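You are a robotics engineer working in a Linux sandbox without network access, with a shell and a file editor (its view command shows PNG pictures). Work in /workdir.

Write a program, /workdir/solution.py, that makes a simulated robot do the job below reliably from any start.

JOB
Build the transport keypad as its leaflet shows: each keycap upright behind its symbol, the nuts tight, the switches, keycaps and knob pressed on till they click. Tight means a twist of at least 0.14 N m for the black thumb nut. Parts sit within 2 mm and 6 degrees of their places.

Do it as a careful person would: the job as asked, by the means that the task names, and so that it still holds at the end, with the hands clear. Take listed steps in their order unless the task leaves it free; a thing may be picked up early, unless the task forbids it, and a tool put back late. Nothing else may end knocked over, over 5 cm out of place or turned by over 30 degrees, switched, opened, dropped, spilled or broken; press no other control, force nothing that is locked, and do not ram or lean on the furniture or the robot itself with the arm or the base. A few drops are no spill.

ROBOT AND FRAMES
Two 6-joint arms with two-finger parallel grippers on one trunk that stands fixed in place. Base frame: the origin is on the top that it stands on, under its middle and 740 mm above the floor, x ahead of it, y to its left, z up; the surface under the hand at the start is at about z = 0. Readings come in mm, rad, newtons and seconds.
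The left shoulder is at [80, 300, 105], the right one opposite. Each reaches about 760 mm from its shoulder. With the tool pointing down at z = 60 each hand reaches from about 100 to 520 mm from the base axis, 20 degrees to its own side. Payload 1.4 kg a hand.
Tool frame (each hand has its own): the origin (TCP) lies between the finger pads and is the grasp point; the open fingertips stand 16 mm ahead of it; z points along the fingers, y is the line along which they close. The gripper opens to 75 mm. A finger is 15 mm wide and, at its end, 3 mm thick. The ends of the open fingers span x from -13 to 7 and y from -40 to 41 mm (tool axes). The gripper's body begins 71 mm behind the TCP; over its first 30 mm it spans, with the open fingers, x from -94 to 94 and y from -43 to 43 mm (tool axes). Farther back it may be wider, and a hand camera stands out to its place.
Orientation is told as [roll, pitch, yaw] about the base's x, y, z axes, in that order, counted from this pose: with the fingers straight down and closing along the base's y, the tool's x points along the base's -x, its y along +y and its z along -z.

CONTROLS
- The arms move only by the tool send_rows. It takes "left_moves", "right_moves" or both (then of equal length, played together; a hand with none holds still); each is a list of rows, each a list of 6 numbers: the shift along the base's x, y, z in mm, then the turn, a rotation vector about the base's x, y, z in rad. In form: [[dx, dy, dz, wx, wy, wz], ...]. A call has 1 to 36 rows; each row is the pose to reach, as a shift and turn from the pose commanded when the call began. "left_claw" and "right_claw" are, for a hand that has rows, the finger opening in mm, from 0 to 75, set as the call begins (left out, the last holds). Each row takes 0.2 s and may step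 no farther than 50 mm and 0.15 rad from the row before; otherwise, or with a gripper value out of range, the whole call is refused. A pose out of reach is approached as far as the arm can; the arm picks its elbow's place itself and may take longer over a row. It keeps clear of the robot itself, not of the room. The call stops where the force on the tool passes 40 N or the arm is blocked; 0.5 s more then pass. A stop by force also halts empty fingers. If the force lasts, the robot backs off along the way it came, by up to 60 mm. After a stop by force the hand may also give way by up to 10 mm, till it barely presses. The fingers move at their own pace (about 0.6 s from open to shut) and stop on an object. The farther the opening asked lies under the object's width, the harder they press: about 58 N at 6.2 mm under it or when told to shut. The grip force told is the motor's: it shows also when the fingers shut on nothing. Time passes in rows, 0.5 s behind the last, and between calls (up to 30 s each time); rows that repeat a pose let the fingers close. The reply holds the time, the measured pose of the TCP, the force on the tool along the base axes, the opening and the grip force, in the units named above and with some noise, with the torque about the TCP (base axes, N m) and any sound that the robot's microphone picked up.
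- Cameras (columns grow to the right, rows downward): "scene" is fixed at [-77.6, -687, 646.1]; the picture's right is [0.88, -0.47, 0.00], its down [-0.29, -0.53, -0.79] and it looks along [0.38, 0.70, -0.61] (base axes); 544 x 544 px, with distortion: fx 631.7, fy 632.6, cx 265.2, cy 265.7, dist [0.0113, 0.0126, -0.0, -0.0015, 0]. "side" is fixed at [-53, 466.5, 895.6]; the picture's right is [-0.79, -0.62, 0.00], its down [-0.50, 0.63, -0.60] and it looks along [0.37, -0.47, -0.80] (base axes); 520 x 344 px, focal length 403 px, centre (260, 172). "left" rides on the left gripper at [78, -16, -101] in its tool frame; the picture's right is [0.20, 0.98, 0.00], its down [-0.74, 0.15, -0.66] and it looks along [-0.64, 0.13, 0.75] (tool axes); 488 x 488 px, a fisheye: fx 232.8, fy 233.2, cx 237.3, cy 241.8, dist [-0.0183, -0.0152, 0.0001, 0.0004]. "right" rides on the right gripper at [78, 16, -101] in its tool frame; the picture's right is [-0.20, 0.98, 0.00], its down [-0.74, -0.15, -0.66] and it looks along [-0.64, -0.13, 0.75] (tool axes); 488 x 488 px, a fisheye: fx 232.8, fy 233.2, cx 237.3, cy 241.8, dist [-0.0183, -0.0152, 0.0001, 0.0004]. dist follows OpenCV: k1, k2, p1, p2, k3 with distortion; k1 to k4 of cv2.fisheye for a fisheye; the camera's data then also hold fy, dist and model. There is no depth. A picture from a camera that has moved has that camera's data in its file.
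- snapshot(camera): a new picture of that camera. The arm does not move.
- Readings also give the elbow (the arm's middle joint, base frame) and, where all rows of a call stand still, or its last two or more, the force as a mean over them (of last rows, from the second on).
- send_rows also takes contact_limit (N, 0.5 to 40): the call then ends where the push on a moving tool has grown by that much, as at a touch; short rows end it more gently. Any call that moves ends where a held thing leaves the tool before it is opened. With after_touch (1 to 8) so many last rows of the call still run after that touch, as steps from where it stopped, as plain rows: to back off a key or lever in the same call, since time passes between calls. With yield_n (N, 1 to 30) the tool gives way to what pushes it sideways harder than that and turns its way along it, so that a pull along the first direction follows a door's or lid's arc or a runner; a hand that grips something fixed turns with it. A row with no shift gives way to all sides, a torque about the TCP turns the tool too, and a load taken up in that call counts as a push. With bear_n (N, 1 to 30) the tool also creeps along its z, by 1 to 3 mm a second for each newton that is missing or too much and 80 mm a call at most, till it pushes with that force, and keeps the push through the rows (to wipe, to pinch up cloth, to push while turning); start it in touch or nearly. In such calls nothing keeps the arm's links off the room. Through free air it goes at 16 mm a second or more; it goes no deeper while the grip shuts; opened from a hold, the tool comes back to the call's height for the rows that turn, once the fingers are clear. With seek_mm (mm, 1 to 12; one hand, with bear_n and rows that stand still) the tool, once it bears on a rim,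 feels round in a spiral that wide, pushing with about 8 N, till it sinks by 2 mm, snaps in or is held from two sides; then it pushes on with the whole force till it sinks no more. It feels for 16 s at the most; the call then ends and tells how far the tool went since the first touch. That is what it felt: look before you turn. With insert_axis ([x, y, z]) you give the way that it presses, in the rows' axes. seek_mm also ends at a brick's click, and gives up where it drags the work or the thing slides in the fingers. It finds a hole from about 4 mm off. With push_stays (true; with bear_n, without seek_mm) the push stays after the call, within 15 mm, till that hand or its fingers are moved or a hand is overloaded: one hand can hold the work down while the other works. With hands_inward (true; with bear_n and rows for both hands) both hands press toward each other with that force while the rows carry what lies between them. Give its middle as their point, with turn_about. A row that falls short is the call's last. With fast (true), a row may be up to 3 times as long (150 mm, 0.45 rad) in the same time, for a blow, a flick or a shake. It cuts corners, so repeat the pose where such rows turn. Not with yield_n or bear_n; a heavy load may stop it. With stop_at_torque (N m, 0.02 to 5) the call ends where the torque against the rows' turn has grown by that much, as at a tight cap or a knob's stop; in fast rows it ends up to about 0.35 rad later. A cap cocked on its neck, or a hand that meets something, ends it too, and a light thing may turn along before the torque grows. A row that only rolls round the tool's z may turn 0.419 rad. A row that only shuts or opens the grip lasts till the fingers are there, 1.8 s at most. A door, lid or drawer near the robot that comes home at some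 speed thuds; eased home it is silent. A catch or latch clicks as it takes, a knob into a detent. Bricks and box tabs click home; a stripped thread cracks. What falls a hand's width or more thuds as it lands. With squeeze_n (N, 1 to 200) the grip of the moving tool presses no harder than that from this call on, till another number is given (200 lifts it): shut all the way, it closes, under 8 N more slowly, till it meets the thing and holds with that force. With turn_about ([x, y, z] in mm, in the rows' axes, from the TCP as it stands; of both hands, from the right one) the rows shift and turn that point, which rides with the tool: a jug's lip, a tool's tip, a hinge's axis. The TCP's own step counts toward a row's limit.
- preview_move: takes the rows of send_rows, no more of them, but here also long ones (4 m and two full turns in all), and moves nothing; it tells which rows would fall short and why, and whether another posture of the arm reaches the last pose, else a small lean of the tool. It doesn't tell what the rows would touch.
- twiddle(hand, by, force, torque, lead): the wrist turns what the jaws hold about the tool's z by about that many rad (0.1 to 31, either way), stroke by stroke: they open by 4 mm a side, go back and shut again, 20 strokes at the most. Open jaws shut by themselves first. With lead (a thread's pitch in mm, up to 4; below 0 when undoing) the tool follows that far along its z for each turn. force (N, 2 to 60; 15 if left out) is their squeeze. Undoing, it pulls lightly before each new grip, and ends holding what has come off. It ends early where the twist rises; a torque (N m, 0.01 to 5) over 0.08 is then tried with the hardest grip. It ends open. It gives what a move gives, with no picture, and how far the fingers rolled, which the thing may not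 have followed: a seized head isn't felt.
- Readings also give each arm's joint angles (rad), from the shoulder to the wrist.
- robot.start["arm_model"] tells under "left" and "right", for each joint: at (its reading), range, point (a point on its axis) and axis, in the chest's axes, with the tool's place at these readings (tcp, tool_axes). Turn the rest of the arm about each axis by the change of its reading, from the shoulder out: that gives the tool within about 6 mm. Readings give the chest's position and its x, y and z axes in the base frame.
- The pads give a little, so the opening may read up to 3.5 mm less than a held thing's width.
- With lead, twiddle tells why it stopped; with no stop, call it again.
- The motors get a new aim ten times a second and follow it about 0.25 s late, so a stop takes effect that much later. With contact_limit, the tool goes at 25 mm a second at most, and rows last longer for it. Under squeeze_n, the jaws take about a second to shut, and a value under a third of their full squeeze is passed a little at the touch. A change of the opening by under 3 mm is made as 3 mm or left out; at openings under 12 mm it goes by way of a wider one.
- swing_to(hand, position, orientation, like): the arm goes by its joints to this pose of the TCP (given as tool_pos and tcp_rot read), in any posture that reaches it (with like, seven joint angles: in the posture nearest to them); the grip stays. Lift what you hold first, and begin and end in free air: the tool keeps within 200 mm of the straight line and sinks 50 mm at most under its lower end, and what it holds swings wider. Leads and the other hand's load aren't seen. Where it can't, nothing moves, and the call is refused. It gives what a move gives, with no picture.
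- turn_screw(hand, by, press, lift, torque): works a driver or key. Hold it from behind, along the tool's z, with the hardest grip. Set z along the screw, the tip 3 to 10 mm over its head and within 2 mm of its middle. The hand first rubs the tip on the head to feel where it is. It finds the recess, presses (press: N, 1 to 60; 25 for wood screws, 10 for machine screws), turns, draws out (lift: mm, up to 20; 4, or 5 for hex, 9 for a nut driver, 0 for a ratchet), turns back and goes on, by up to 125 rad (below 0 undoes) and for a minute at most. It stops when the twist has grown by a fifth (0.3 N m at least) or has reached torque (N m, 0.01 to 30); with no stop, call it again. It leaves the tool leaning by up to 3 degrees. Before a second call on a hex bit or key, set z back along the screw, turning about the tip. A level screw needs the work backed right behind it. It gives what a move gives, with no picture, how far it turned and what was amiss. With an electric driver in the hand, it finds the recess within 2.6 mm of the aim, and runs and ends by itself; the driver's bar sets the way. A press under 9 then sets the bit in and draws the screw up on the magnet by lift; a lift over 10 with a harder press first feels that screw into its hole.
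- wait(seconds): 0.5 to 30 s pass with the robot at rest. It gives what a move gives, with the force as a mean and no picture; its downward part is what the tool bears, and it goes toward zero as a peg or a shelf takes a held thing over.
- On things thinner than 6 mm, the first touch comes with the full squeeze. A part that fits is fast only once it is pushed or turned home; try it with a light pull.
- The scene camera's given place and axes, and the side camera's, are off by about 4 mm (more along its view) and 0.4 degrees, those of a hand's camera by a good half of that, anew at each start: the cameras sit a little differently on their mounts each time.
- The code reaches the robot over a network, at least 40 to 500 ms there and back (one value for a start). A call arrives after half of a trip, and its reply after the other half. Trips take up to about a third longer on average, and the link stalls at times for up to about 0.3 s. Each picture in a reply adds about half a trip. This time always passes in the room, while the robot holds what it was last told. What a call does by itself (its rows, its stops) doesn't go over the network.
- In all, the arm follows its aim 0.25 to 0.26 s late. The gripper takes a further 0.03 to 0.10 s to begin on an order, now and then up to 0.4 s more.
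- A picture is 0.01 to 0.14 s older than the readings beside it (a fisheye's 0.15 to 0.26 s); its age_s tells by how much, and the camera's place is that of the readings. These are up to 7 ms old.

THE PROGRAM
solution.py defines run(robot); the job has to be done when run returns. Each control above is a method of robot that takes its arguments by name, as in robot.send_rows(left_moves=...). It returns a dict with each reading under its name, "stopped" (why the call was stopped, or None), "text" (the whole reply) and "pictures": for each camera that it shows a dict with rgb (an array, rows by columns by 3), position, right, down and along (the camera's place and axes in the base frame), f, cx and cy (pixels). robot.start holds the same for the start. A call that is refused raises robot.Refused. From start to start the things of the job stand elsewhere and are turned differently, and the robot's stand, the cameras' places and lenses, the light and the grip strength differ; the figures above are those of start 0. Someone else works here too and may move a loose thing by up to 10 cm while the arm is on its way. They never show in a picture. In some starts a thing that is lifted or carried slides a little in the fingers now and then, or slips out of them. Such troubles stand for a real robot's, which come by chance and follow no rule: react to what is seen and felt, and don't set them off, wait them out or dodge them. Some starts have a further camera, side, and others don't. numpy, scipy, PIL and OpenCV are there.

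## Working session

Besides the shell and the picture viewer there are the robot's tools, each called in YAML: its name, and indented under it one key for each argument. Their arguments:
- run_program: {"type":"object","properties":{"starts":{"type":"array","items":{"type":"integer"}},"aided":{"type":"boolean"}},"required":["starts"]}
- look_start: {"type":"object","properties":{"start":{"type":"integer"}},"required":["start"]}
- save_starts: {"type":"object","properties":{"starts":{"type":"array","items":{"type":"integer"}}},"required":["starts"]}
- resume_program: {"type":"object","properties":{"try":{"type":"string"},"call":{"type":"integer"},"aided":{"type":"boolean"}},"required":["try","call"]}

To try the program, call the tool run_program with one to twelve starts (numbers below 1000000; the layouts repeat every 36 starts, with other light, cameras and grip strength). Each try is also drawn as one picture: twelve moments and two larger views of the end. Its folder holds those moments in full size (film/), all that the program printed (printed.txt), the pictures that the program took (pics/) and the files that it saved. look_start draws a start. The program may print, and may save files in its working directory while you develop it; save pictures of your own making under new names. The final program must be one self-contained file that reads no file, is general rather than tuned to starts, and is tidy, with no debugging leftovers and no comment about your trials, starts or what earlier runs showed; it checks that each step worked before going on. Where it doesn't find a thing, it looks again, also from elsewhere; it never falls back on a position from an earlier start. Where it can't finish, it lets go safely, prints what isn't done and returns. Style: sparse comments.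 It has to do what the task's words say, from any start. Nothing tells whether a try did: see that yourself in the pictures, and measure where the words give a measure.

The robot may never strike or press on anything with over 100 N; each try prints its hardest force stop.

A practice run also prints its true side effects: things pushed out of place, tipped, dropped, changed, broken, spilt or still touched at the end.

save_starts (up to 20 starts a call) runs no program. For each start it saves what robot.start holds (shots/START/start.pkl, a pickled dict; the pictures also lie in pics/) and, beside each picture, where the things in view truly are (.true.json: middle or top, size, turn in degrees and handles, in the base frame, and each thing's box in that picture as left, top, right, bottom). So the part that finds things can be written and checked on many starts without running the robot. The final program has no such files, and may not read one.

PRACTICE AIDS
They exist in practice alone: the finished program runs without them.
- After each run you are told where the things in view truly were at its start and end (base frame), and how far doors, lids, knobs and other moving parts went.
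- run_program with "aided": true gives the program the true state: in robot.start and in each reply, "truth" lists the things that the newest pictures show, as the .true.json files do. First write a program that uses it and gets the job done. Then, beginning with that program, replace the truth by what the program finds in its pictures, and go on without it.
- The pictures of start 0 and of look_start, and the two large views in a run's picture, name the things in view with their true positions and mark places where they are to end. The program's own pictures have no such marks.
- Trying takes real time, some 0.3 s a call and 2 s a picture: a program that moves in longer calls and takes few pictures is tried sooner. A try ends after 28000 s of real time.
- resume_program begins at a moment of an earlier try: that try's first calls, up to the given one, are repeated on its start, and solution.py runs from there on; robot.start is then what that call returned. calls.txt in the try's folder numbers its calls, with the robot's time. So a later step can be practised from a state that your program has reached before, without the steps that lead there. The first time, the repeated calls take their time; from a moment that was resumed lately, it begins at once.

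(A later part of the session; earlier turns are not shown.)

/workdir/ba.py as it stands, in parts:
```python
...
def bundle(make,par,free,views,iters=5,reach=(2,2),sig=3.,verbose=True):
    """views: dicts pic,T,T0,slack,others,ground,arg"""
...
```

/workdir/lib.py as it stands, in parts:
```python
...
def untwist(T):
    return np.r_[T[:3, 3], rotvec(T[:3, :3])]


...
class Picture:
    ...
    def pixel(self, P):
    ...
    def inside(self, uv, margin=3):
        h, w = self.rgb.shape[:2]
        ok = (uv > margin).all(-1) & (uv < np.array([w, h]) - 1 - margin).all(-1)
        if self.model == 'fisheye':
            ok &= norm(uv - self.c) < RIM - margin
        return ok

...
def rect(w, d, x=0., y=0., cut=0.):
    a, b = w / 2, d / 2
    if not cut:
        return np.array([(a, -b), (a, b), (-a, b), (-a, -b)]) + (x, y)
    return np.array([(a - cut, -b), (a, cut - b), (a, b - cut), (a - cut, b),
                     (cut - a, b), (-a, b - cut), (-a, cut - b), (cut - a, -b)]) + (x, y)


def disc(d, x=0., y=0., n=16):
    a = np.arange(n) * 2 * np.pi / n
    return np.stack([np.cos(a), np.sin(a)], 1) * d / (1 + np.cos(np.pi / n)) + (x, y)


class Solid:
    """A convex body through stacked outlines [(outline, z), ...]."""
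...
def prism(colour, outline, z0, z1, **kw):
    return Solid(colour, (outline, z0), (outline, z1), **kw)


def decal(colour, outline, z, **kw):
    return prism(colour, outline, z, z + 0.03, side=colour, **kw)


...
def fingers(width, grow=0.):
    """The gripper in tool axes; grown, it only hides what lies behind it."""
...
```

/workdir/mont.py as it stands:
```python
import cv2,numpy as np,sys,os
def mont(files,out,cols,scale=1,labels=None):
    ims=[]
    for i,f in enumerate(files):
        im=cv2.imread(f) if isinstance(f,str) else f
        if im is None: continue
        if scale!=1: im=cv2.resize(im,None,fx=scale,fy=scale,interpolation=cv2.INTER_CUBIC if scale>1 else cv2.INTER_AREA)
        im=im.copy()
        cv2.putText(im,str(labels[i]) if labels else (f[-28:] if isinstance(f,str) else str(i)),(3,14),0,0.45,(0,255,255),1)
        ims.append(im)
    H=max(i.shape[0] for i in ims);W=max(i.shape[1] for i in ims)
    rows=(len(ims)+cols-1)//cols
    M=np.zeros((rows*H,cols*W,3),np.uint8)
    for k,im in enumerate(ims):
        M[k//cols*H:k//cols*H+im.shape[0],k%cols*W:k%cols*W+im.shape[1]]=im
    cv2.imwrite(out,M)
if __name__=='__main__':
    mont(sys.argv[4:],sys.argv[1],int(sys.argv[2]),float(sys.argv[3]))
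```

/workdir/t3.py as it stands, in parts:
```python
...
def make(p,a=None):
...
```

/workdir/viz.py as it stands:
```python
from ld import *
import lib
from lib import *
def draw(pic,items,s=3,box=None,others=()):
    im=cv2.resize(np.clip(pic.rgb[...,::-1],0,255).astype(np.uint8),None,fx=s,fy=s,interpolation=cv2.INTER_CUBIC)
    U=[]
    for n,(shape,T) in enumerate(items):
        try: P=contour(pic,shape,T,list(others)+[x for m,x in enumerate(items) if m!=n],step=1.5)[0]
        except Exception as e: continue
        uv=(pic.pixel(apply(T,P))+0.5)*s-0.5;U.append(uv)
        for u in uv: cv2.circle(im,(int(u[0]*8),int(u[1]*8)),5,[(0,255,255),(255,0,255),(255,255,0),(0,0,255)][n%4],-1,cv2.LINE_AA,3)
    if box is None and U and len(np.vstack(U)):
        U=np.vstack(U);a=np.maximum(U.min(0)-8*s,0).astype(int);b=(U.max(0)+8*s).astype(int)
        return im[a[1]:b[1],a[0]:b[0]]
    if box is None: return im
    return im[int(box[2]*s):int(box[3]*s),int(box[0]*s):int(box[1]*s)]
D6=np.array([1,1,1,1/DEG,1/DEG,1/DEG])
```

View /workdir/v/a.png

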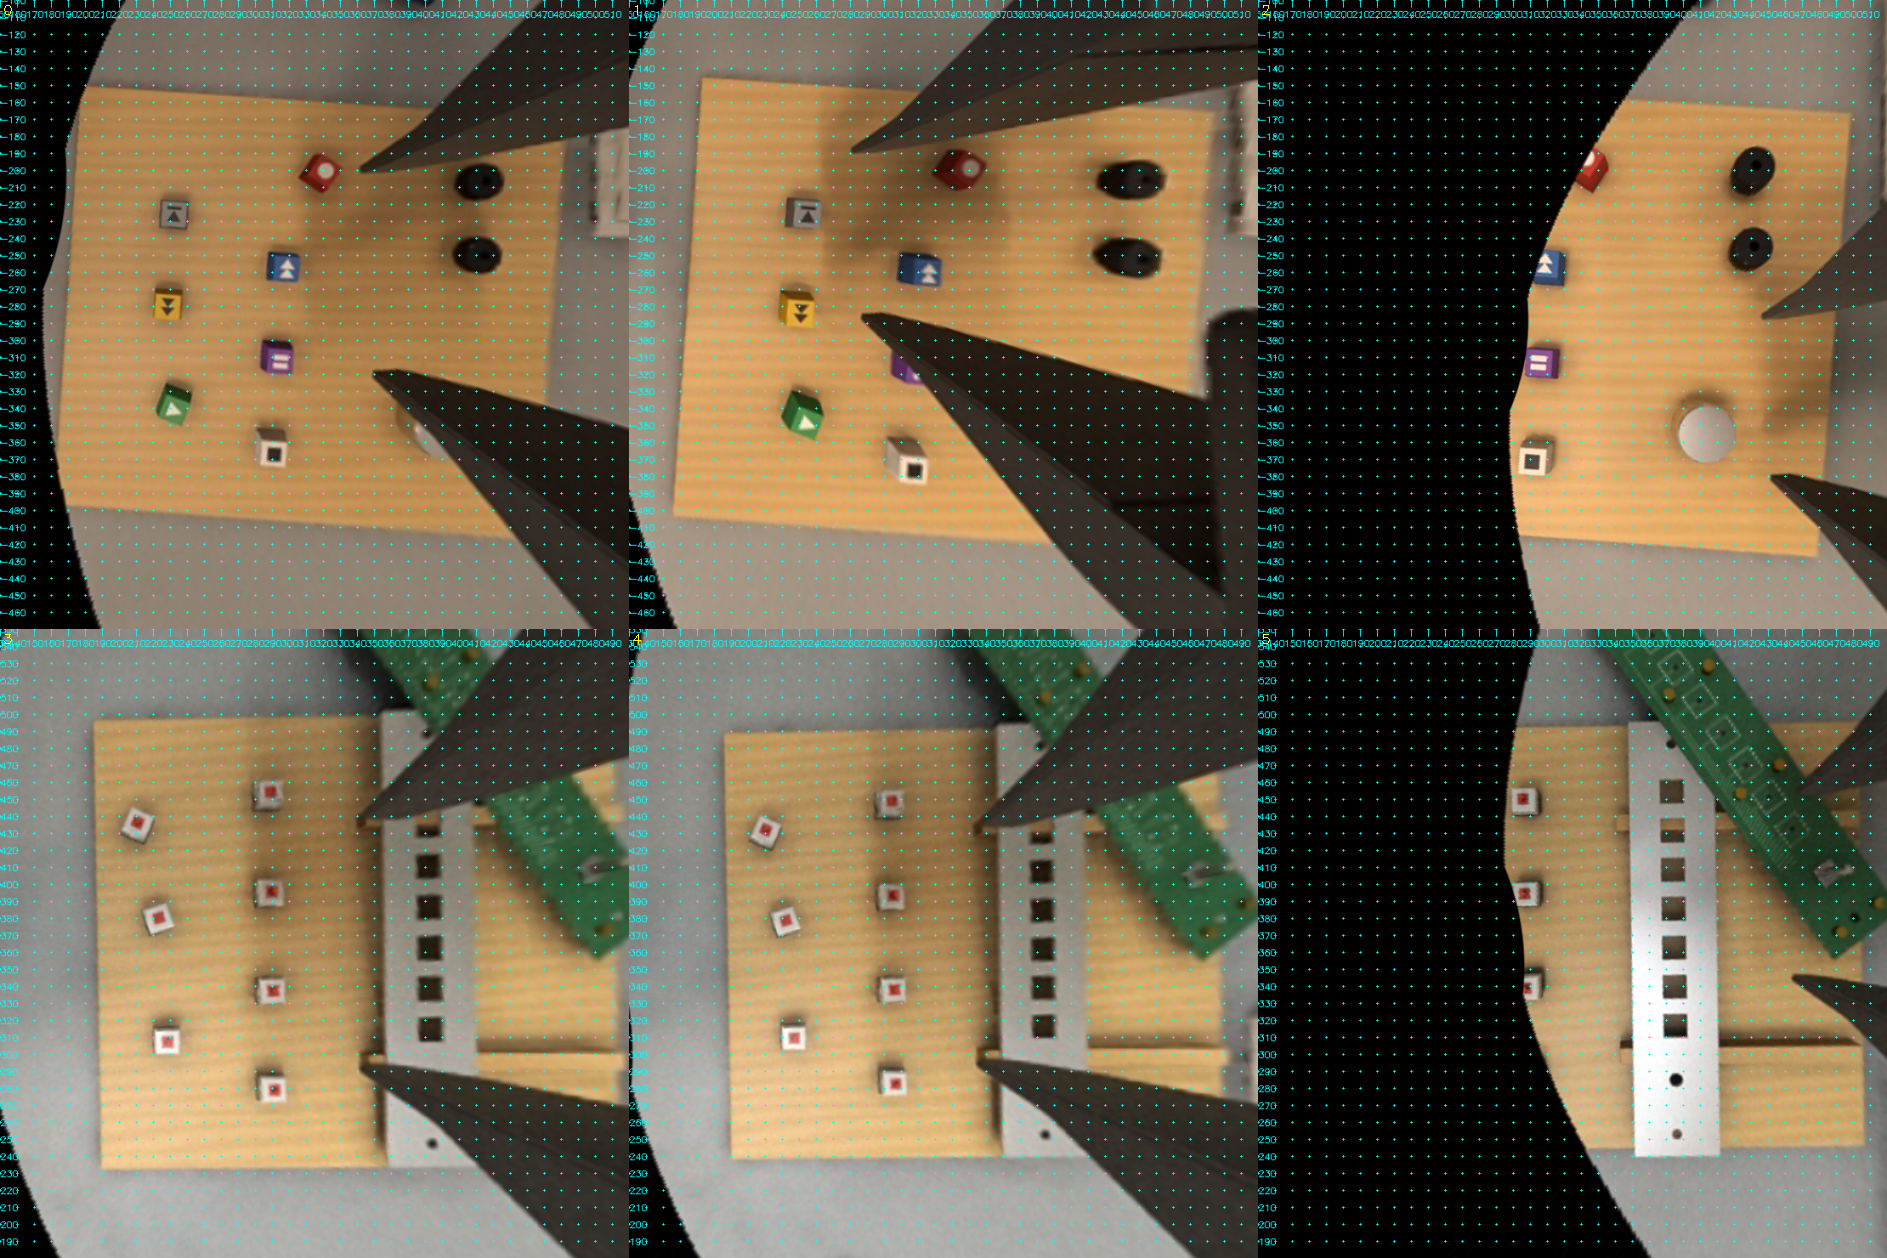

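```bash
cd /workdir && cat > t11.py <<'E'
from ba import *
o5,o6=pickle.load(open('t9.pkl','rb'))
def views(os,things,make,par,ground,slack=(3,3,.25,.002,.002,.15),minc=15):
    V=[]
    for o in os:
        for arg,T in things:
            Z=inv(o['C'])@T;oth=[(fingers(o['width'],1.5),o['G'])]
            if Z[2,3]<0 or not o['pic'].inside(o['pic'].pixel(Z[:3,3]),10): continue
            f=Fit(o['pic'],make(par,arg),Z,slack,oth,ground,(8,4,2))
            if f.score>0.45 and f.count>minc: V.append(dict(pic=o['pic'],T=f.T,T0=Z,slack=slack,others=oth,ground=ground,arg=arg,C=o['C']))
    print(len(V),'views');return V
CC=[(125,115,105),(45,85,145),(60,135,65),(225,205,180),(175,50,40),(205,155,40),(110,50,125)]
def tri(a,b,h): return np.array([(a,h),(a,-h),(b,0)] if b>a else [(a,-h),(a,h),(b,0)])
def cap(p,i):
    h=p['h'];z=lambda o:h+p['sl']*o[:,1]/7.5
    top=rect(p['tw'],p['td'],0,p['ty'],.5)
    s=[Solid(CC[i],(rect(p['w'],p['d'],cut=.5),0),(top,z(top)),crease=True)]
    sym=[[rect(p['gw'],2*p['gh'],p['gx']),tri(p['ga'],p['gb'],p['gh'])],[tri(p['ya'],p['yb'],p['yh']),tri(p['yc'],p['yd'],p['yh'])],[tri(p['pa'],p['pb'],p['ph'])],[rect(p['sq'],p['sq'])],[disc(p['ci'])],
      [tri(-p['ya'],-p['yb'],p['yh']),tri(-p['yc'],-p['yd'],p['yh'])],[rect(p['bw'],p['bh'],p['bx']),rect(p['bw'],p['bh'],-p['bx'])]][i]
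    for o in sym:
        o=o+(0,p['sy']);c=(45,40,36) if i in(0,3,5) else (235,215,190)
        s.append(Solid(c,(o,z(o)),(o,z(o)+.03),side=c))
    return s
pc=dict(h=10,sl=0,tw=15,td=15,ty=0,w=18,d=18,sy=0,gw=1.8,gh=3.7,gx=-3.8,ga=4,gb=-2.8,ya=5,yb=0,yc=0,yd=-5,yh=3.5,pa=-3.5,pb=4.3,ph=4,sq=7.5,ci=9,bw=2.7,bh=8,bx=2.3)
caps=[(0,at(252,-225,8,-94*DEG)),(1,at(320,-257,8,-94*DEG)),(2,at(252,-343,8,-21*DEG)),(3,at(312,-369,8,-94*DEG)),(4,at(341,-200,8,45*DEG)),(5,at(249,-281,8,-94*DEG)),(6,at(316,-313,8,-94*DEG))]
def switch(p,a=None):
    return [prism(BLACK,rect(p['bw'],p['bw']),0,p['bh']),prism(BLACK,rect(p['fw'],p['fw']),p['bh'],p['fh']),Solid((205,205,195),(rect(p['w0'],p['w0']),p['fh']),(rect(p['w1'],p['w1']),p['wh']),crease=True),
       prism((185,50,40),rect(p['rw'],p['rw']),p['wh'],p['rh']),prism((185,50,40),rect(4,1.2),p['rh'],p['sh']),prism((185,50,40),rect(1.2,4),p['rh'],p['sh'])]
ps=dict(bw=13.8,bh=5,fw=15.6,fh=6,w0=15,w1=13,wh=11,rw=6.5,rh=11.5,sh=15)
sws=[(None,at(x,y,8,a*DEG)) for x,y,a in((287,449,0),(288,393,0),(289,338,0),(290,282,0),(215,431,-28),(227,379,17),(232,310,0))]
def nut(p,a=None): return [prism(BLACK,disc(p['cd']),0,p['ch']),prism(BLACK,disc(p['d']),p['ch'],p['h']),decal((8,8,8),disc(p['hd'],n=8),p['h'])]
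pn=dict(cd=14,ch=4,d=22,h=13,hd=5)
def knob(p,a=None): return [prism((190,175,165),disc(p['d'],n=24),0,p['h'],side=(150,108,58),crease=True)]
pk=dict(d=28,h=16)
def tray(p,a):
    s=[prism(WOOD,rect(p['L'],p['W']),0,8)]
    if a: s+=[prism(WOOD,rect(p['rl'],p['rw'],p['rx'],sg*p['ry']),8,18,crease=True) for sg in(1,-1)]
    return s
pt=dict(L=300,W=260,rl=140,rw=8,rx=76,ry=65)
if __name__=='__main__':
    out=[]
    def show(V,make,par,n):
        V=sorted(V,key=lambda v:-v['fit'].count)
        for v in V[::max(len(V)//n,1)][:n]: 
            im=draw(v['pic'],[(make(par,v['arg']),v['T'])],7,others=v['others']);out.append(im[:380,:380])
    V=views(o5[21:29],caps,cap,pc,WOOD);bundle(cap,pc,list(pc),V,6,verbose=False);show(V,cap,pc,10)
    print(np.array([np.r_[v['arg'],untwist(v['C']@v['T'])*D6,v['fit'].score] for v in sorted(V,key=lambda v:v['arg'])]))
    V=views(o6[:21],sws,switch,ps,(175,145,90));bundle(switch,ps,list(ps),V,6,verbose=False);show(V,switch,ps,5)
    V=views(o5[21:29],[(None,at(437,-205,8)),(None,at(436,-249,8))],nut,pn,WOOD);bundle(nut,pn,list(pn),V,6,verbose=False);show(V,nut,pn,2)
    V=views(o5[21:34],[(None,at(406,-351,8))],knob,pk,WOOD);bundle(knob,pk,list(pk),V,6,verbose=False);show(V,knob,pk,3)
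    print(np.array([untwist(v['C']@v['T'])*D6 for v in V]))
    mont(out,'v/a.png',5)
    V=views(o5[21:34],[(0,at(335,-285,0,-4*DEG))],tray,pt,TABLE,(5,5,.25,.002,.002,.03));bundle(tray,pt,['L','W'],V,4,verbose=False)
    V=views(o6[:21],[(1,at(337,367,0,1*DEG))],tray,pt,(140,140,140),(5,5,.25,.002,.002,.03));bundle(tray,pt,list(pt),V,4,verbose=False)
E
sed -i 's/if f.score>0.45 and/if f.score>0.35 and/' t11.py; python t11.py
```

```text
37 views
h=9.41(0.07), sl=0.06(0.05), tw=14.66(0.05), td=14.79(0.05), ty=-0.10(0.03), w=17.85(0.06), d=17.90(0.06), sy=0.02(0.04), gw=1.80(0.13), gh=4.13(0.11), gx=-3.59(0.08), ga=4.41(0.09), gb=-2.34(0.23), ya=5.33(0.07), yb=0.22(0.15), yc=0.08(0.08), yd=-5.25(0.16), yh=4.45(0.11), pa=-3.61(0.11), pb=5.13(0.30), ph=4.36(0.16), sq=7.97(0.12), ci=9.13(0.13), bw=3.09(0.09), bh=8.50(0.17), bx=2.38(0.05)
[[   0.    252.16 -225.66    7.98    0.01    0.01  -93.93    0.93]
 [   0.    250.85 -225.42    8.      0.01    0.    -94.52    0.83]
 [   0.    250.91 -227.07    8.05    0.      0.    -93.66    0.93]
 [   0.    252.14 -227.46    8.03    0.      0.    -94.01    0.92]
 [   0.    252.13 -225.64    8.02    0.01    0.03  -93.84    0.93]
 [   1.    318.87 -257.99    8.      0.     -0.    -94.43    0.95]
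 [   1.    317.12 -257.52    7.98    0.      0.    -94.24    0.94]
 [   1.    318.66 -259.43    7.99    0.      0.    -93.91    0.96]
 [   1.    318.55 -257.79    7.96    0.     -0.01  -94.1     0.96]
 [   1.    321.1  -257.49    7.96    0.01    0.    -94.04    0.98]
 [   2.    252.22 -341.58    8.      0.     -0.    -20.82    0.97]
 [   2.    250.46 -340.5     7.96    0.     -0.    -21.28    0.96]
 [   2.    250.53 -342.75    7.96    0.     -0.01  -20.95    0.95]
 [   2.    252.22 -343.23    7.89   -0.     -0.01  -20.95    0.95]
 [   2.    252.33 -340.68    7.98    0.     -0.01  -20.93    0.95]
 [   3.    311.21 -367.24    8.      0.      0.    -94.47    0.86]
 [   3.    309.22 -366.01    7.99    0.     -0.    -94.84    0.88]
 [   3.    309.27 -368.21    7.99    0.      0.    -93.37    0.92]
 [   3.    310.97 -368.65    7.99    0.      0.    -93.97    0.79]
 [   3.    310.86 -366.19    7.99   -0.      0.    -94.63    0.85]
 [   3.    314.43 -367.64    8.     -0.      0.    -93.4     0.75]
 [   4.    341.58 -200.19    8.     -0.     -0.     55.08    0.96]
 [   4.    339.86 -200.08    8.02   -0.     -0.     54.67    0.92]
 [   4.    340.18 -201.41    8.01    0.     -0.01   55.25    0.94]
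 [   4.    341.14 -201.74    8.01    0.     -0.     55.73    0.9 ]
 [   4.    341.12 -200.42    7.99   -0.01   -0.01   55.22    0.94]
 [   4.    343.46 -200.13    7.95   -0.     -0.01   55.66    0.95]
 [   5.    248.45 -280.55    8.01    0.     -0.    -93.76    0.91]
 [   5.    246.96 -279.92    8.     -0.      0.    -93.91    0.89]
 [   5.    247.04 -281.83    8.03   -0.      0.01  -94.27    0.82]
 [   5.    248.47 -282.26    8.07   -0.      0.    -93.82    0.88]
 [   5.    248.47 -280.15    8.      0.      0.    -93.97    0.88]
 [   6.    315.07 -312.74    8.      0.     -0.    -94.12    0.98]
 [   6.    313.18 -313.8     7.96   -0.      0.    -93.21    0.78]
 [   6.    314.87 -314.16    7.97    0.01    0.    -93.79    0.93]
 [   6.    314.75 -312.17    7.97    0.     -0.    -94.17    0.97]
 [   6.    317.92 -313.31    7.95    0.01    0.01  -93.9     0.96]]
93 views
bw=13.95(0.08), bh=4.93(0.22), fw=16.02(0.04), fh=4.97(0.07), w0=15.74(0.04), w1=13.97(0.02), wh=8.91(0.07), rw=5.74(0.04), rh=10.34(0.09), sh=13.17(0.10)
10 views
cd=17.03(1.42), ch=2.50(0.73), d=20.94(0.15), h=10.37(0.69), hd=5.44(0.14)
6 views
d=29.00(0.11), h=18.13(0.19)
[[ 402.35 -351.32    7.98   -0.     -0.      1.81]
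 [ 408.15 -345.92    7.93    0.      0.     -3.07]
 [ 407.04 -350.26    7.94    0.01    0.02   -2.21]
 [ 405.59 -349.76    8.03    0.      0.      1.08]
 [ 405.64 -349.73    8.01    0.      0.01   -1.2 ]
 [ 405.48 -350.12    8.04    0.      0.01   -0.27]]
12 views
L=299.88(0.39), W=260.72(0.14)
8 views
L=303.82(0.27), W=261.92(0.27), rl=138.87(0.75), rw=7.30(0.30), rx=74.26(0.38), ry=65.67(0.16)
```

View /workdir/v/a.png

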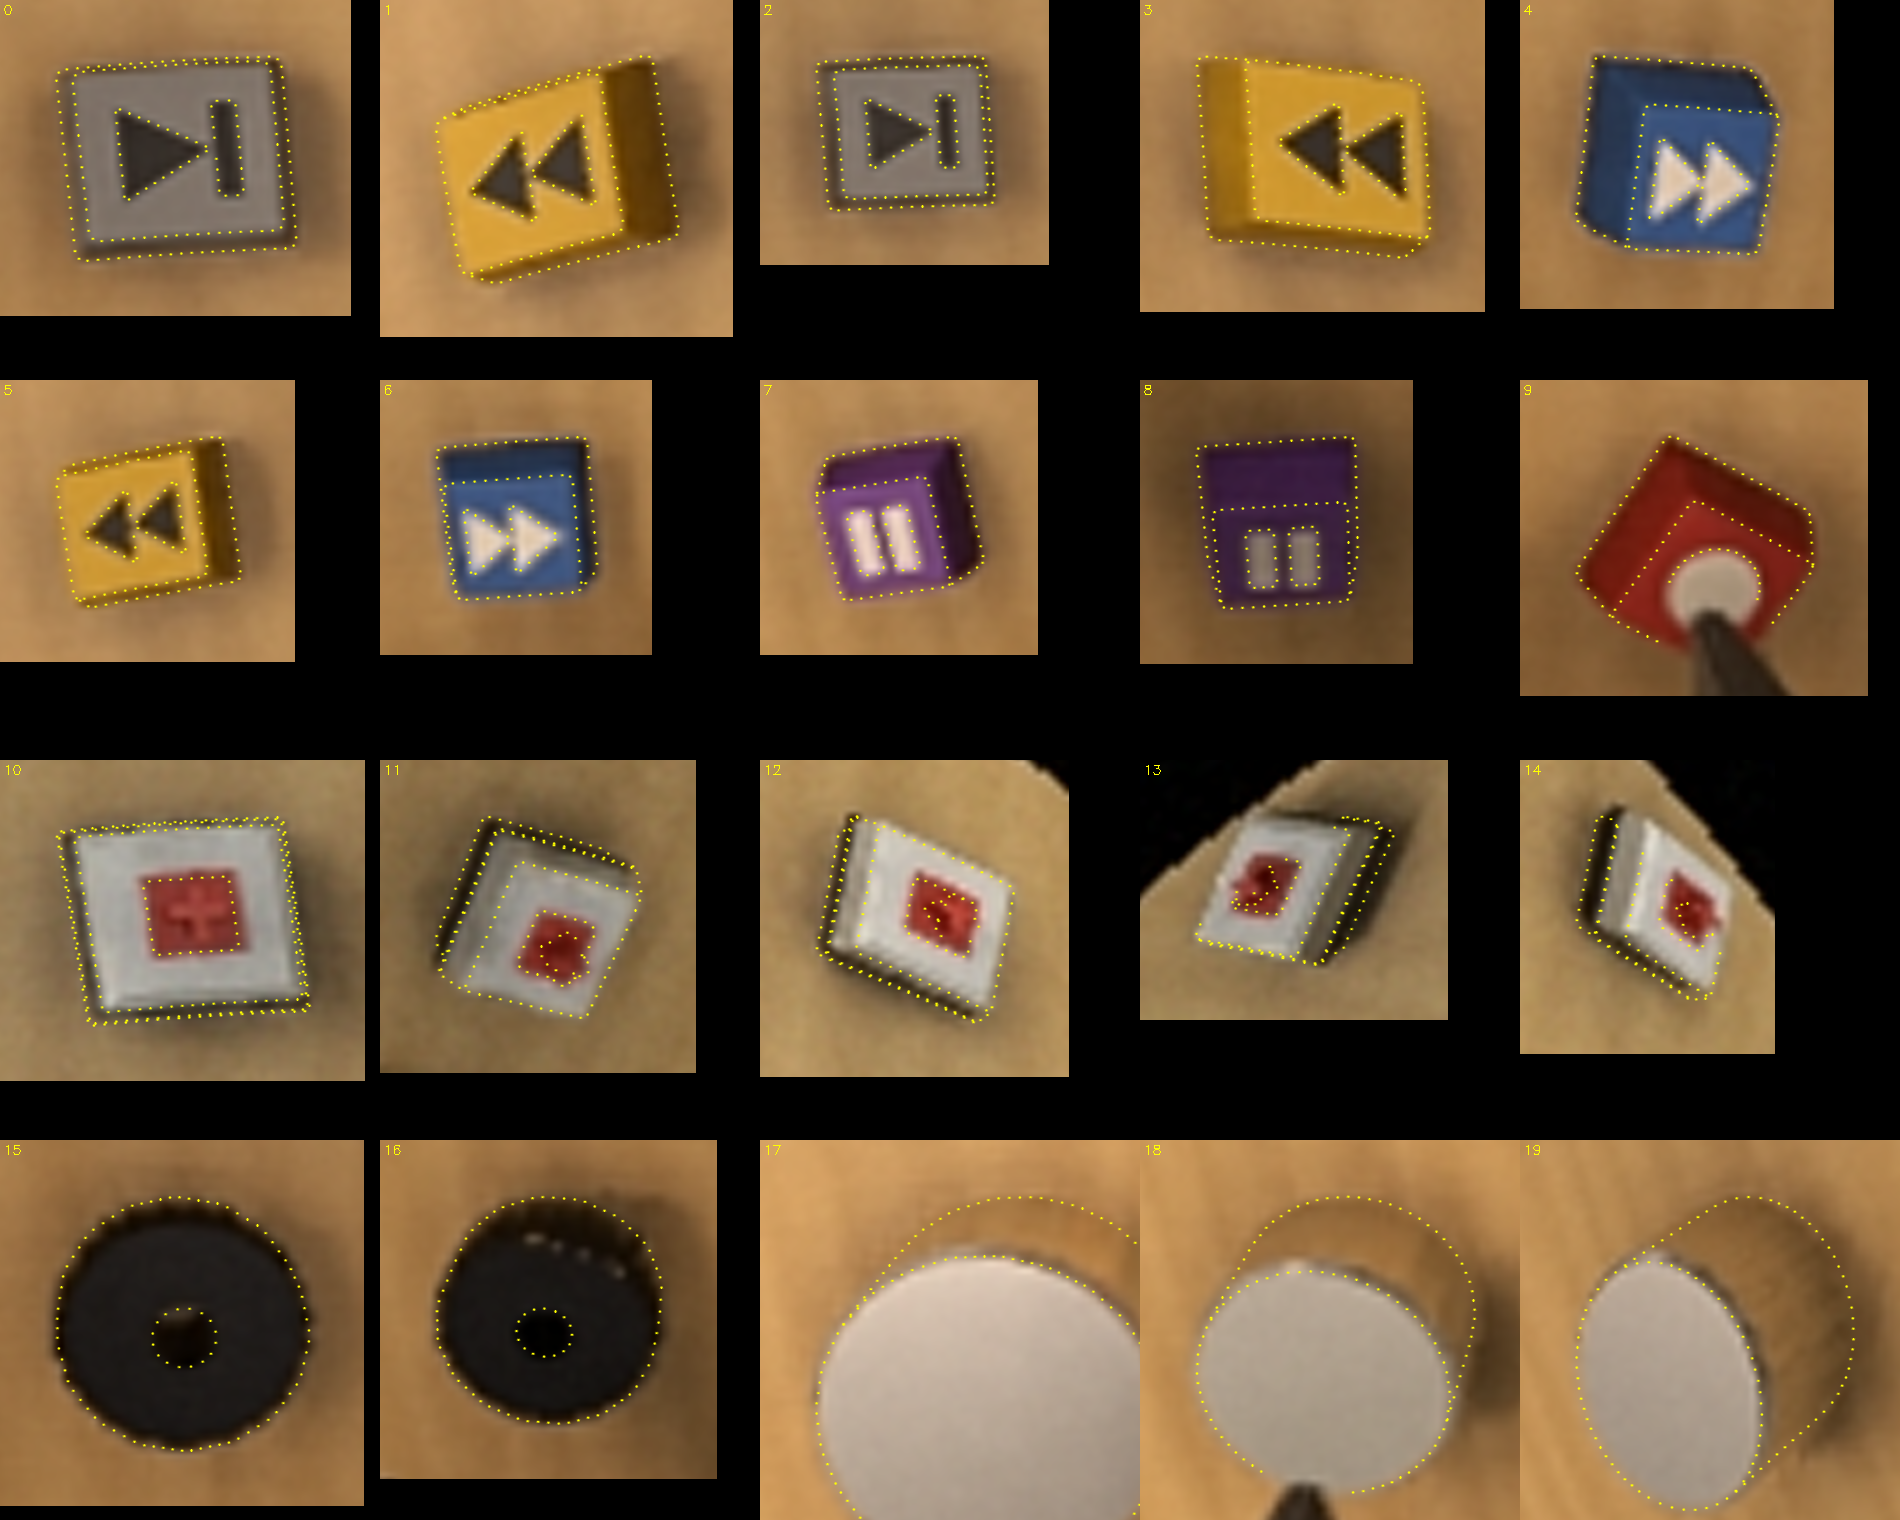

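```bash
cd /workdir && cat > t12.py <<'E'
import json,glob,numpy as np,cv2,pickle
from mont import mont
def truth(i):
    seen={}
    for f in sorted(glob.glob(f'shots/{i}/pics/*.true.json')):
        for t in json.load(open(f))['things']: seen[(t['name'],tuple(t['centre']))]=t
    return list(seen.values())
if __name__=='__main__':
  ims=[]
  for i in range(36):
    T=truth(i);g=lambda n:[t for t in T if n in t['name']]
    f=lambda t:'%4d %4d %4d y%4d t%2d z%d-%d'%(*t['centre'],t['yaw'],t['tilt'],*t['foot_top_z'])
    print(i,'base',f(g('base')[0])[:21],'| board',f(g('board')[0]) if g('board') else None,'| plate',f(g('plate')[0]) if g('plate') else None,len(T),[(t['name'],t['tilt'],t['foot_top_z']) for t in T if t['size'][0]<40 and (t['tilt'] or t['foot_top_z'][0]!=8)],set(t['name'] for t in T if not any(k in t['name'] for k in('base','board','plate','switch','nut','grey','blue','green','white'))) or '')
    im=np.full((260,440,3),255,np.uint8);P=lambda x,y:(int(220-y/3),int(230-x/3))
    for y in(300,-300): cv2.circle(im,P(60,y),10,(0,0,0),1);cv2.circle(im,P(60,y),int(455/3),(200,200,200),1)
    cv2.circle(im,P(0,0),17,(0,0,0),1)
    for t in T:
        a=np.radians(t['yaw']);R=np.array([[np.cos(a),-np.sin(a)],[np.sin(a),np.cos(a)]]);s=np.array(t['size'][:2])/2
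        pts=[P(*(R@(s*k)+t['centre'][:2])) for k in((1,1),(-1,1),(-1,-1),(1,-1))]
        c=(200,0,0) if 'base' in t['name'] else (0,150,0) if 'board' in t['name'] else (0,0,200) if 'switch'==t['name'][-6:] else (0,0,0) if 'nut' in t['name'] else (120,120,120)
        cv2.polylines(im,[np.array(pts)],True,c,1)
        if s[0]>50: cv2.circle(im,P(*(R@(83,0)+t['centre'][:2])),3,c,-1)
    cv2.putText(im,str(i),(3,250),0,0.6,(0,0,0),1);cv2.rectangle(im,(0,0),(439,259),(0,0,0),1);ims.append(im)
  mont(ims,'v/a.png',5,0.9)
E
python t12.py
```

```text
0 base  314   -1   20 y 154  | board  488  269   21 y 162 t 5 z0-43 | plate  379  267   19 y -90 t 0 z18-20 16 [] 
1 base  208   39   20 y-148  | board  380  420   26 y  92 t 7 z0-52 | plate  324  336   19 y -92 t 0 z18-20 16 [] 
2 base  260  135   20 y 167  | board  467  428   28 y  50 t 1 z16-39 | plate  372  373   19 y -88 t 0 z18-20 16 [] 
3 base  318  105   20 y-170  | board  450  441   26 y-133 t 7 z0-52 | plate  385  346   19 y -90 t 0 z18-20 16 [] 
4 base  320   48   20 y-176  | board  476  454   27 y -86 t 0 z18-37 | plate  374  396   19 y -87 t 0 z18-20 16 [] 
5 base  341   34   20 y   8  | board  430  503   29 y -58 t 2 z17-40 | plate  385  391   19 y -91 t 0 z18-20 16 [] 
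6 base  241 -171   20 y -46  | board  451  203   25 y 179 t11 z0-50 | plate  328  117   19 y -90 t 0 z18-20 16 [] 
7 base  359   35   20 y  -8  | board  338  379   26 y -88 t19 z8-44 | plate  377  372   19 y -87 t 0 z18-20 16 [] 
8 base  304 -189   20 y -12  | board  509  225   20 y-136 t 5 z0-39 | plate  377  185   19 y -86 t 0 z18-20 16 [] 
9 base  356   99   20 y -19  | board  422  421   29 y -85 t 2 z18-39 | plate  373  377   19 y -92 t 0 z18-20 16 [] 
10 base  249   18   20 y  -7  | board  426  433   26 y-161 t13 z0-53 | plate  319  349   19 y -88 t 0 z18-20 16 [] 
11 base  340   48   20 y -26  | board  422  443   28 y  98 t12 z0-56 | plate  379  333   19 y -87 t 0 z18-20 16 [] 
12 base  290  132   20 y-154  | board  466  629   23 y  50 t 6 z0-47 | plate  378  516   19 y -94 t 0 z18-20 16 [] 
13 base  225   36   20 y -18  | board  386  398   26 y  69 t 7 z0-51 | plate  329  298   19 y -88 t 0 z18-20 16 [] 
14 base  346   51   20 y -35  | board  413  473   29 y -54 t 2 z17-41 | plate  374  368   19 y -89 t 0 z18-20 16 [] 
15 base  304  130   20 y-157  | board  401  593   29 y  86 t 0 z20-39 | plate  371  501   19 y -94 t 0 z18-20 16 [] 
16 base  306   25   20 y -14  | board  459  333   28 y  14 t14 z0-55 | plate  374  284   19 y -88 t 0 z18-20 16 [] 
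17 base  330   35   20 y -15  | board  455  389   28 y   8 t 1 z16-40 | plate  377  313   19 y -87 t 0 z18-20 16 [] 
18 base  266   55   20 y -12  | board  416  381   29 y 115 t 1 z18-40 | plate  381  363   19 y -93 t 0 z18-20 16 [] 
19 base  309   23   20 y 175  | board  390  424   28 y 137 t 1 z16-41 | plate  331  349   19 y -89 t 0 z18-20 16 [] 
20 base  317   51   20 y-171  | board  422  327   29 y 110 t 1 z18-40 | plate  374  318   19 y -90 t 0 z18-20 16 [] 
21 base  285 -177   20 y-166  | board  423  174   26 y-135 t17 z0-53 | plate  325  134   19 y -87 t 0 z18-20 16 [] 
22 base  346   87   20 y-139  | board  355  500   28 y  96 t 8 z0-57 | plate  378  366   19 y -89 t 0 z18-20 16 [] 
23 base  220   62   20 y -28  | board  460  466   26 y  29 t 7 z0-51 | plate  335  387   19 y -89 t 0 z18-20 16 [] {'red keycap'}
24 base  287   50   20 y -22  | board  511  434   24 y -45 t 7 z0-49 | plate  380  389   19 y -90 t 0 z18-20 16 [] 
25 base  395   69   20 y -60  | board  433  389   29 y  66 t 2 z17-40 | plate  378  356   19 y -91 t 0 z18-20 16 [] 
26 base  364   35   20 y-176  | board  504  418   25 y   8 t11 z0-50 | plate  379  338   19 y -94 t 0 z18-20 16 [] 
27 base  324 -175   20 y 176  | board  415  216   29 y 113 t 2 z18-40 | plate  380  162   19 y -88 t 0 z18-20 16 [] 
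28 base  330   42   20 y -29  | board  386  475   29 y -75 t 0 z20-39 | plate  376  373   19 y -89 t 0 z18-20 16 [] 
29 base  260   88   20 y 158  | board  484  438   24 y-165 t10 z0-49 | plate  373  385   19 y -78 t 0 z18-20 16 [] 
30 base  256   24   20 y  -6  | board  483  430   27 y -95 t 0 z18-37 | plate  380  369   19 y -88 t 0 z18-20 16 [] 
31 base  239   92   20 y 140  | board  416  475   23 y 178 t 6 z0-45 | plate  323  366   19 y -91 t 0 z18-20 16 [] 
32 base  298   81   20 y  13  | board  446  415   28 y 173 t 1 z16-41 | plate  380  336   19 y -89 t 0 z18-20 16 [] 
33 base  258 -149   20 y 174  | board  503  213   25 y -48 t 7 z0-49 | plate  379  167   19 y -90 t 0 z18-20 16 [] 
34 base  324   89   20 y  14  | board  472  422   26 y   3 t11 z0-52 | plate  376  385   19 y -93 t 0 z18-20 16 [] 
35 base  338   67   20 y-175  | board  500  355   21 y 164 t 5 z0-42 | plate  379  367   19 y -90 t 0 z18-20 16 [] 
```

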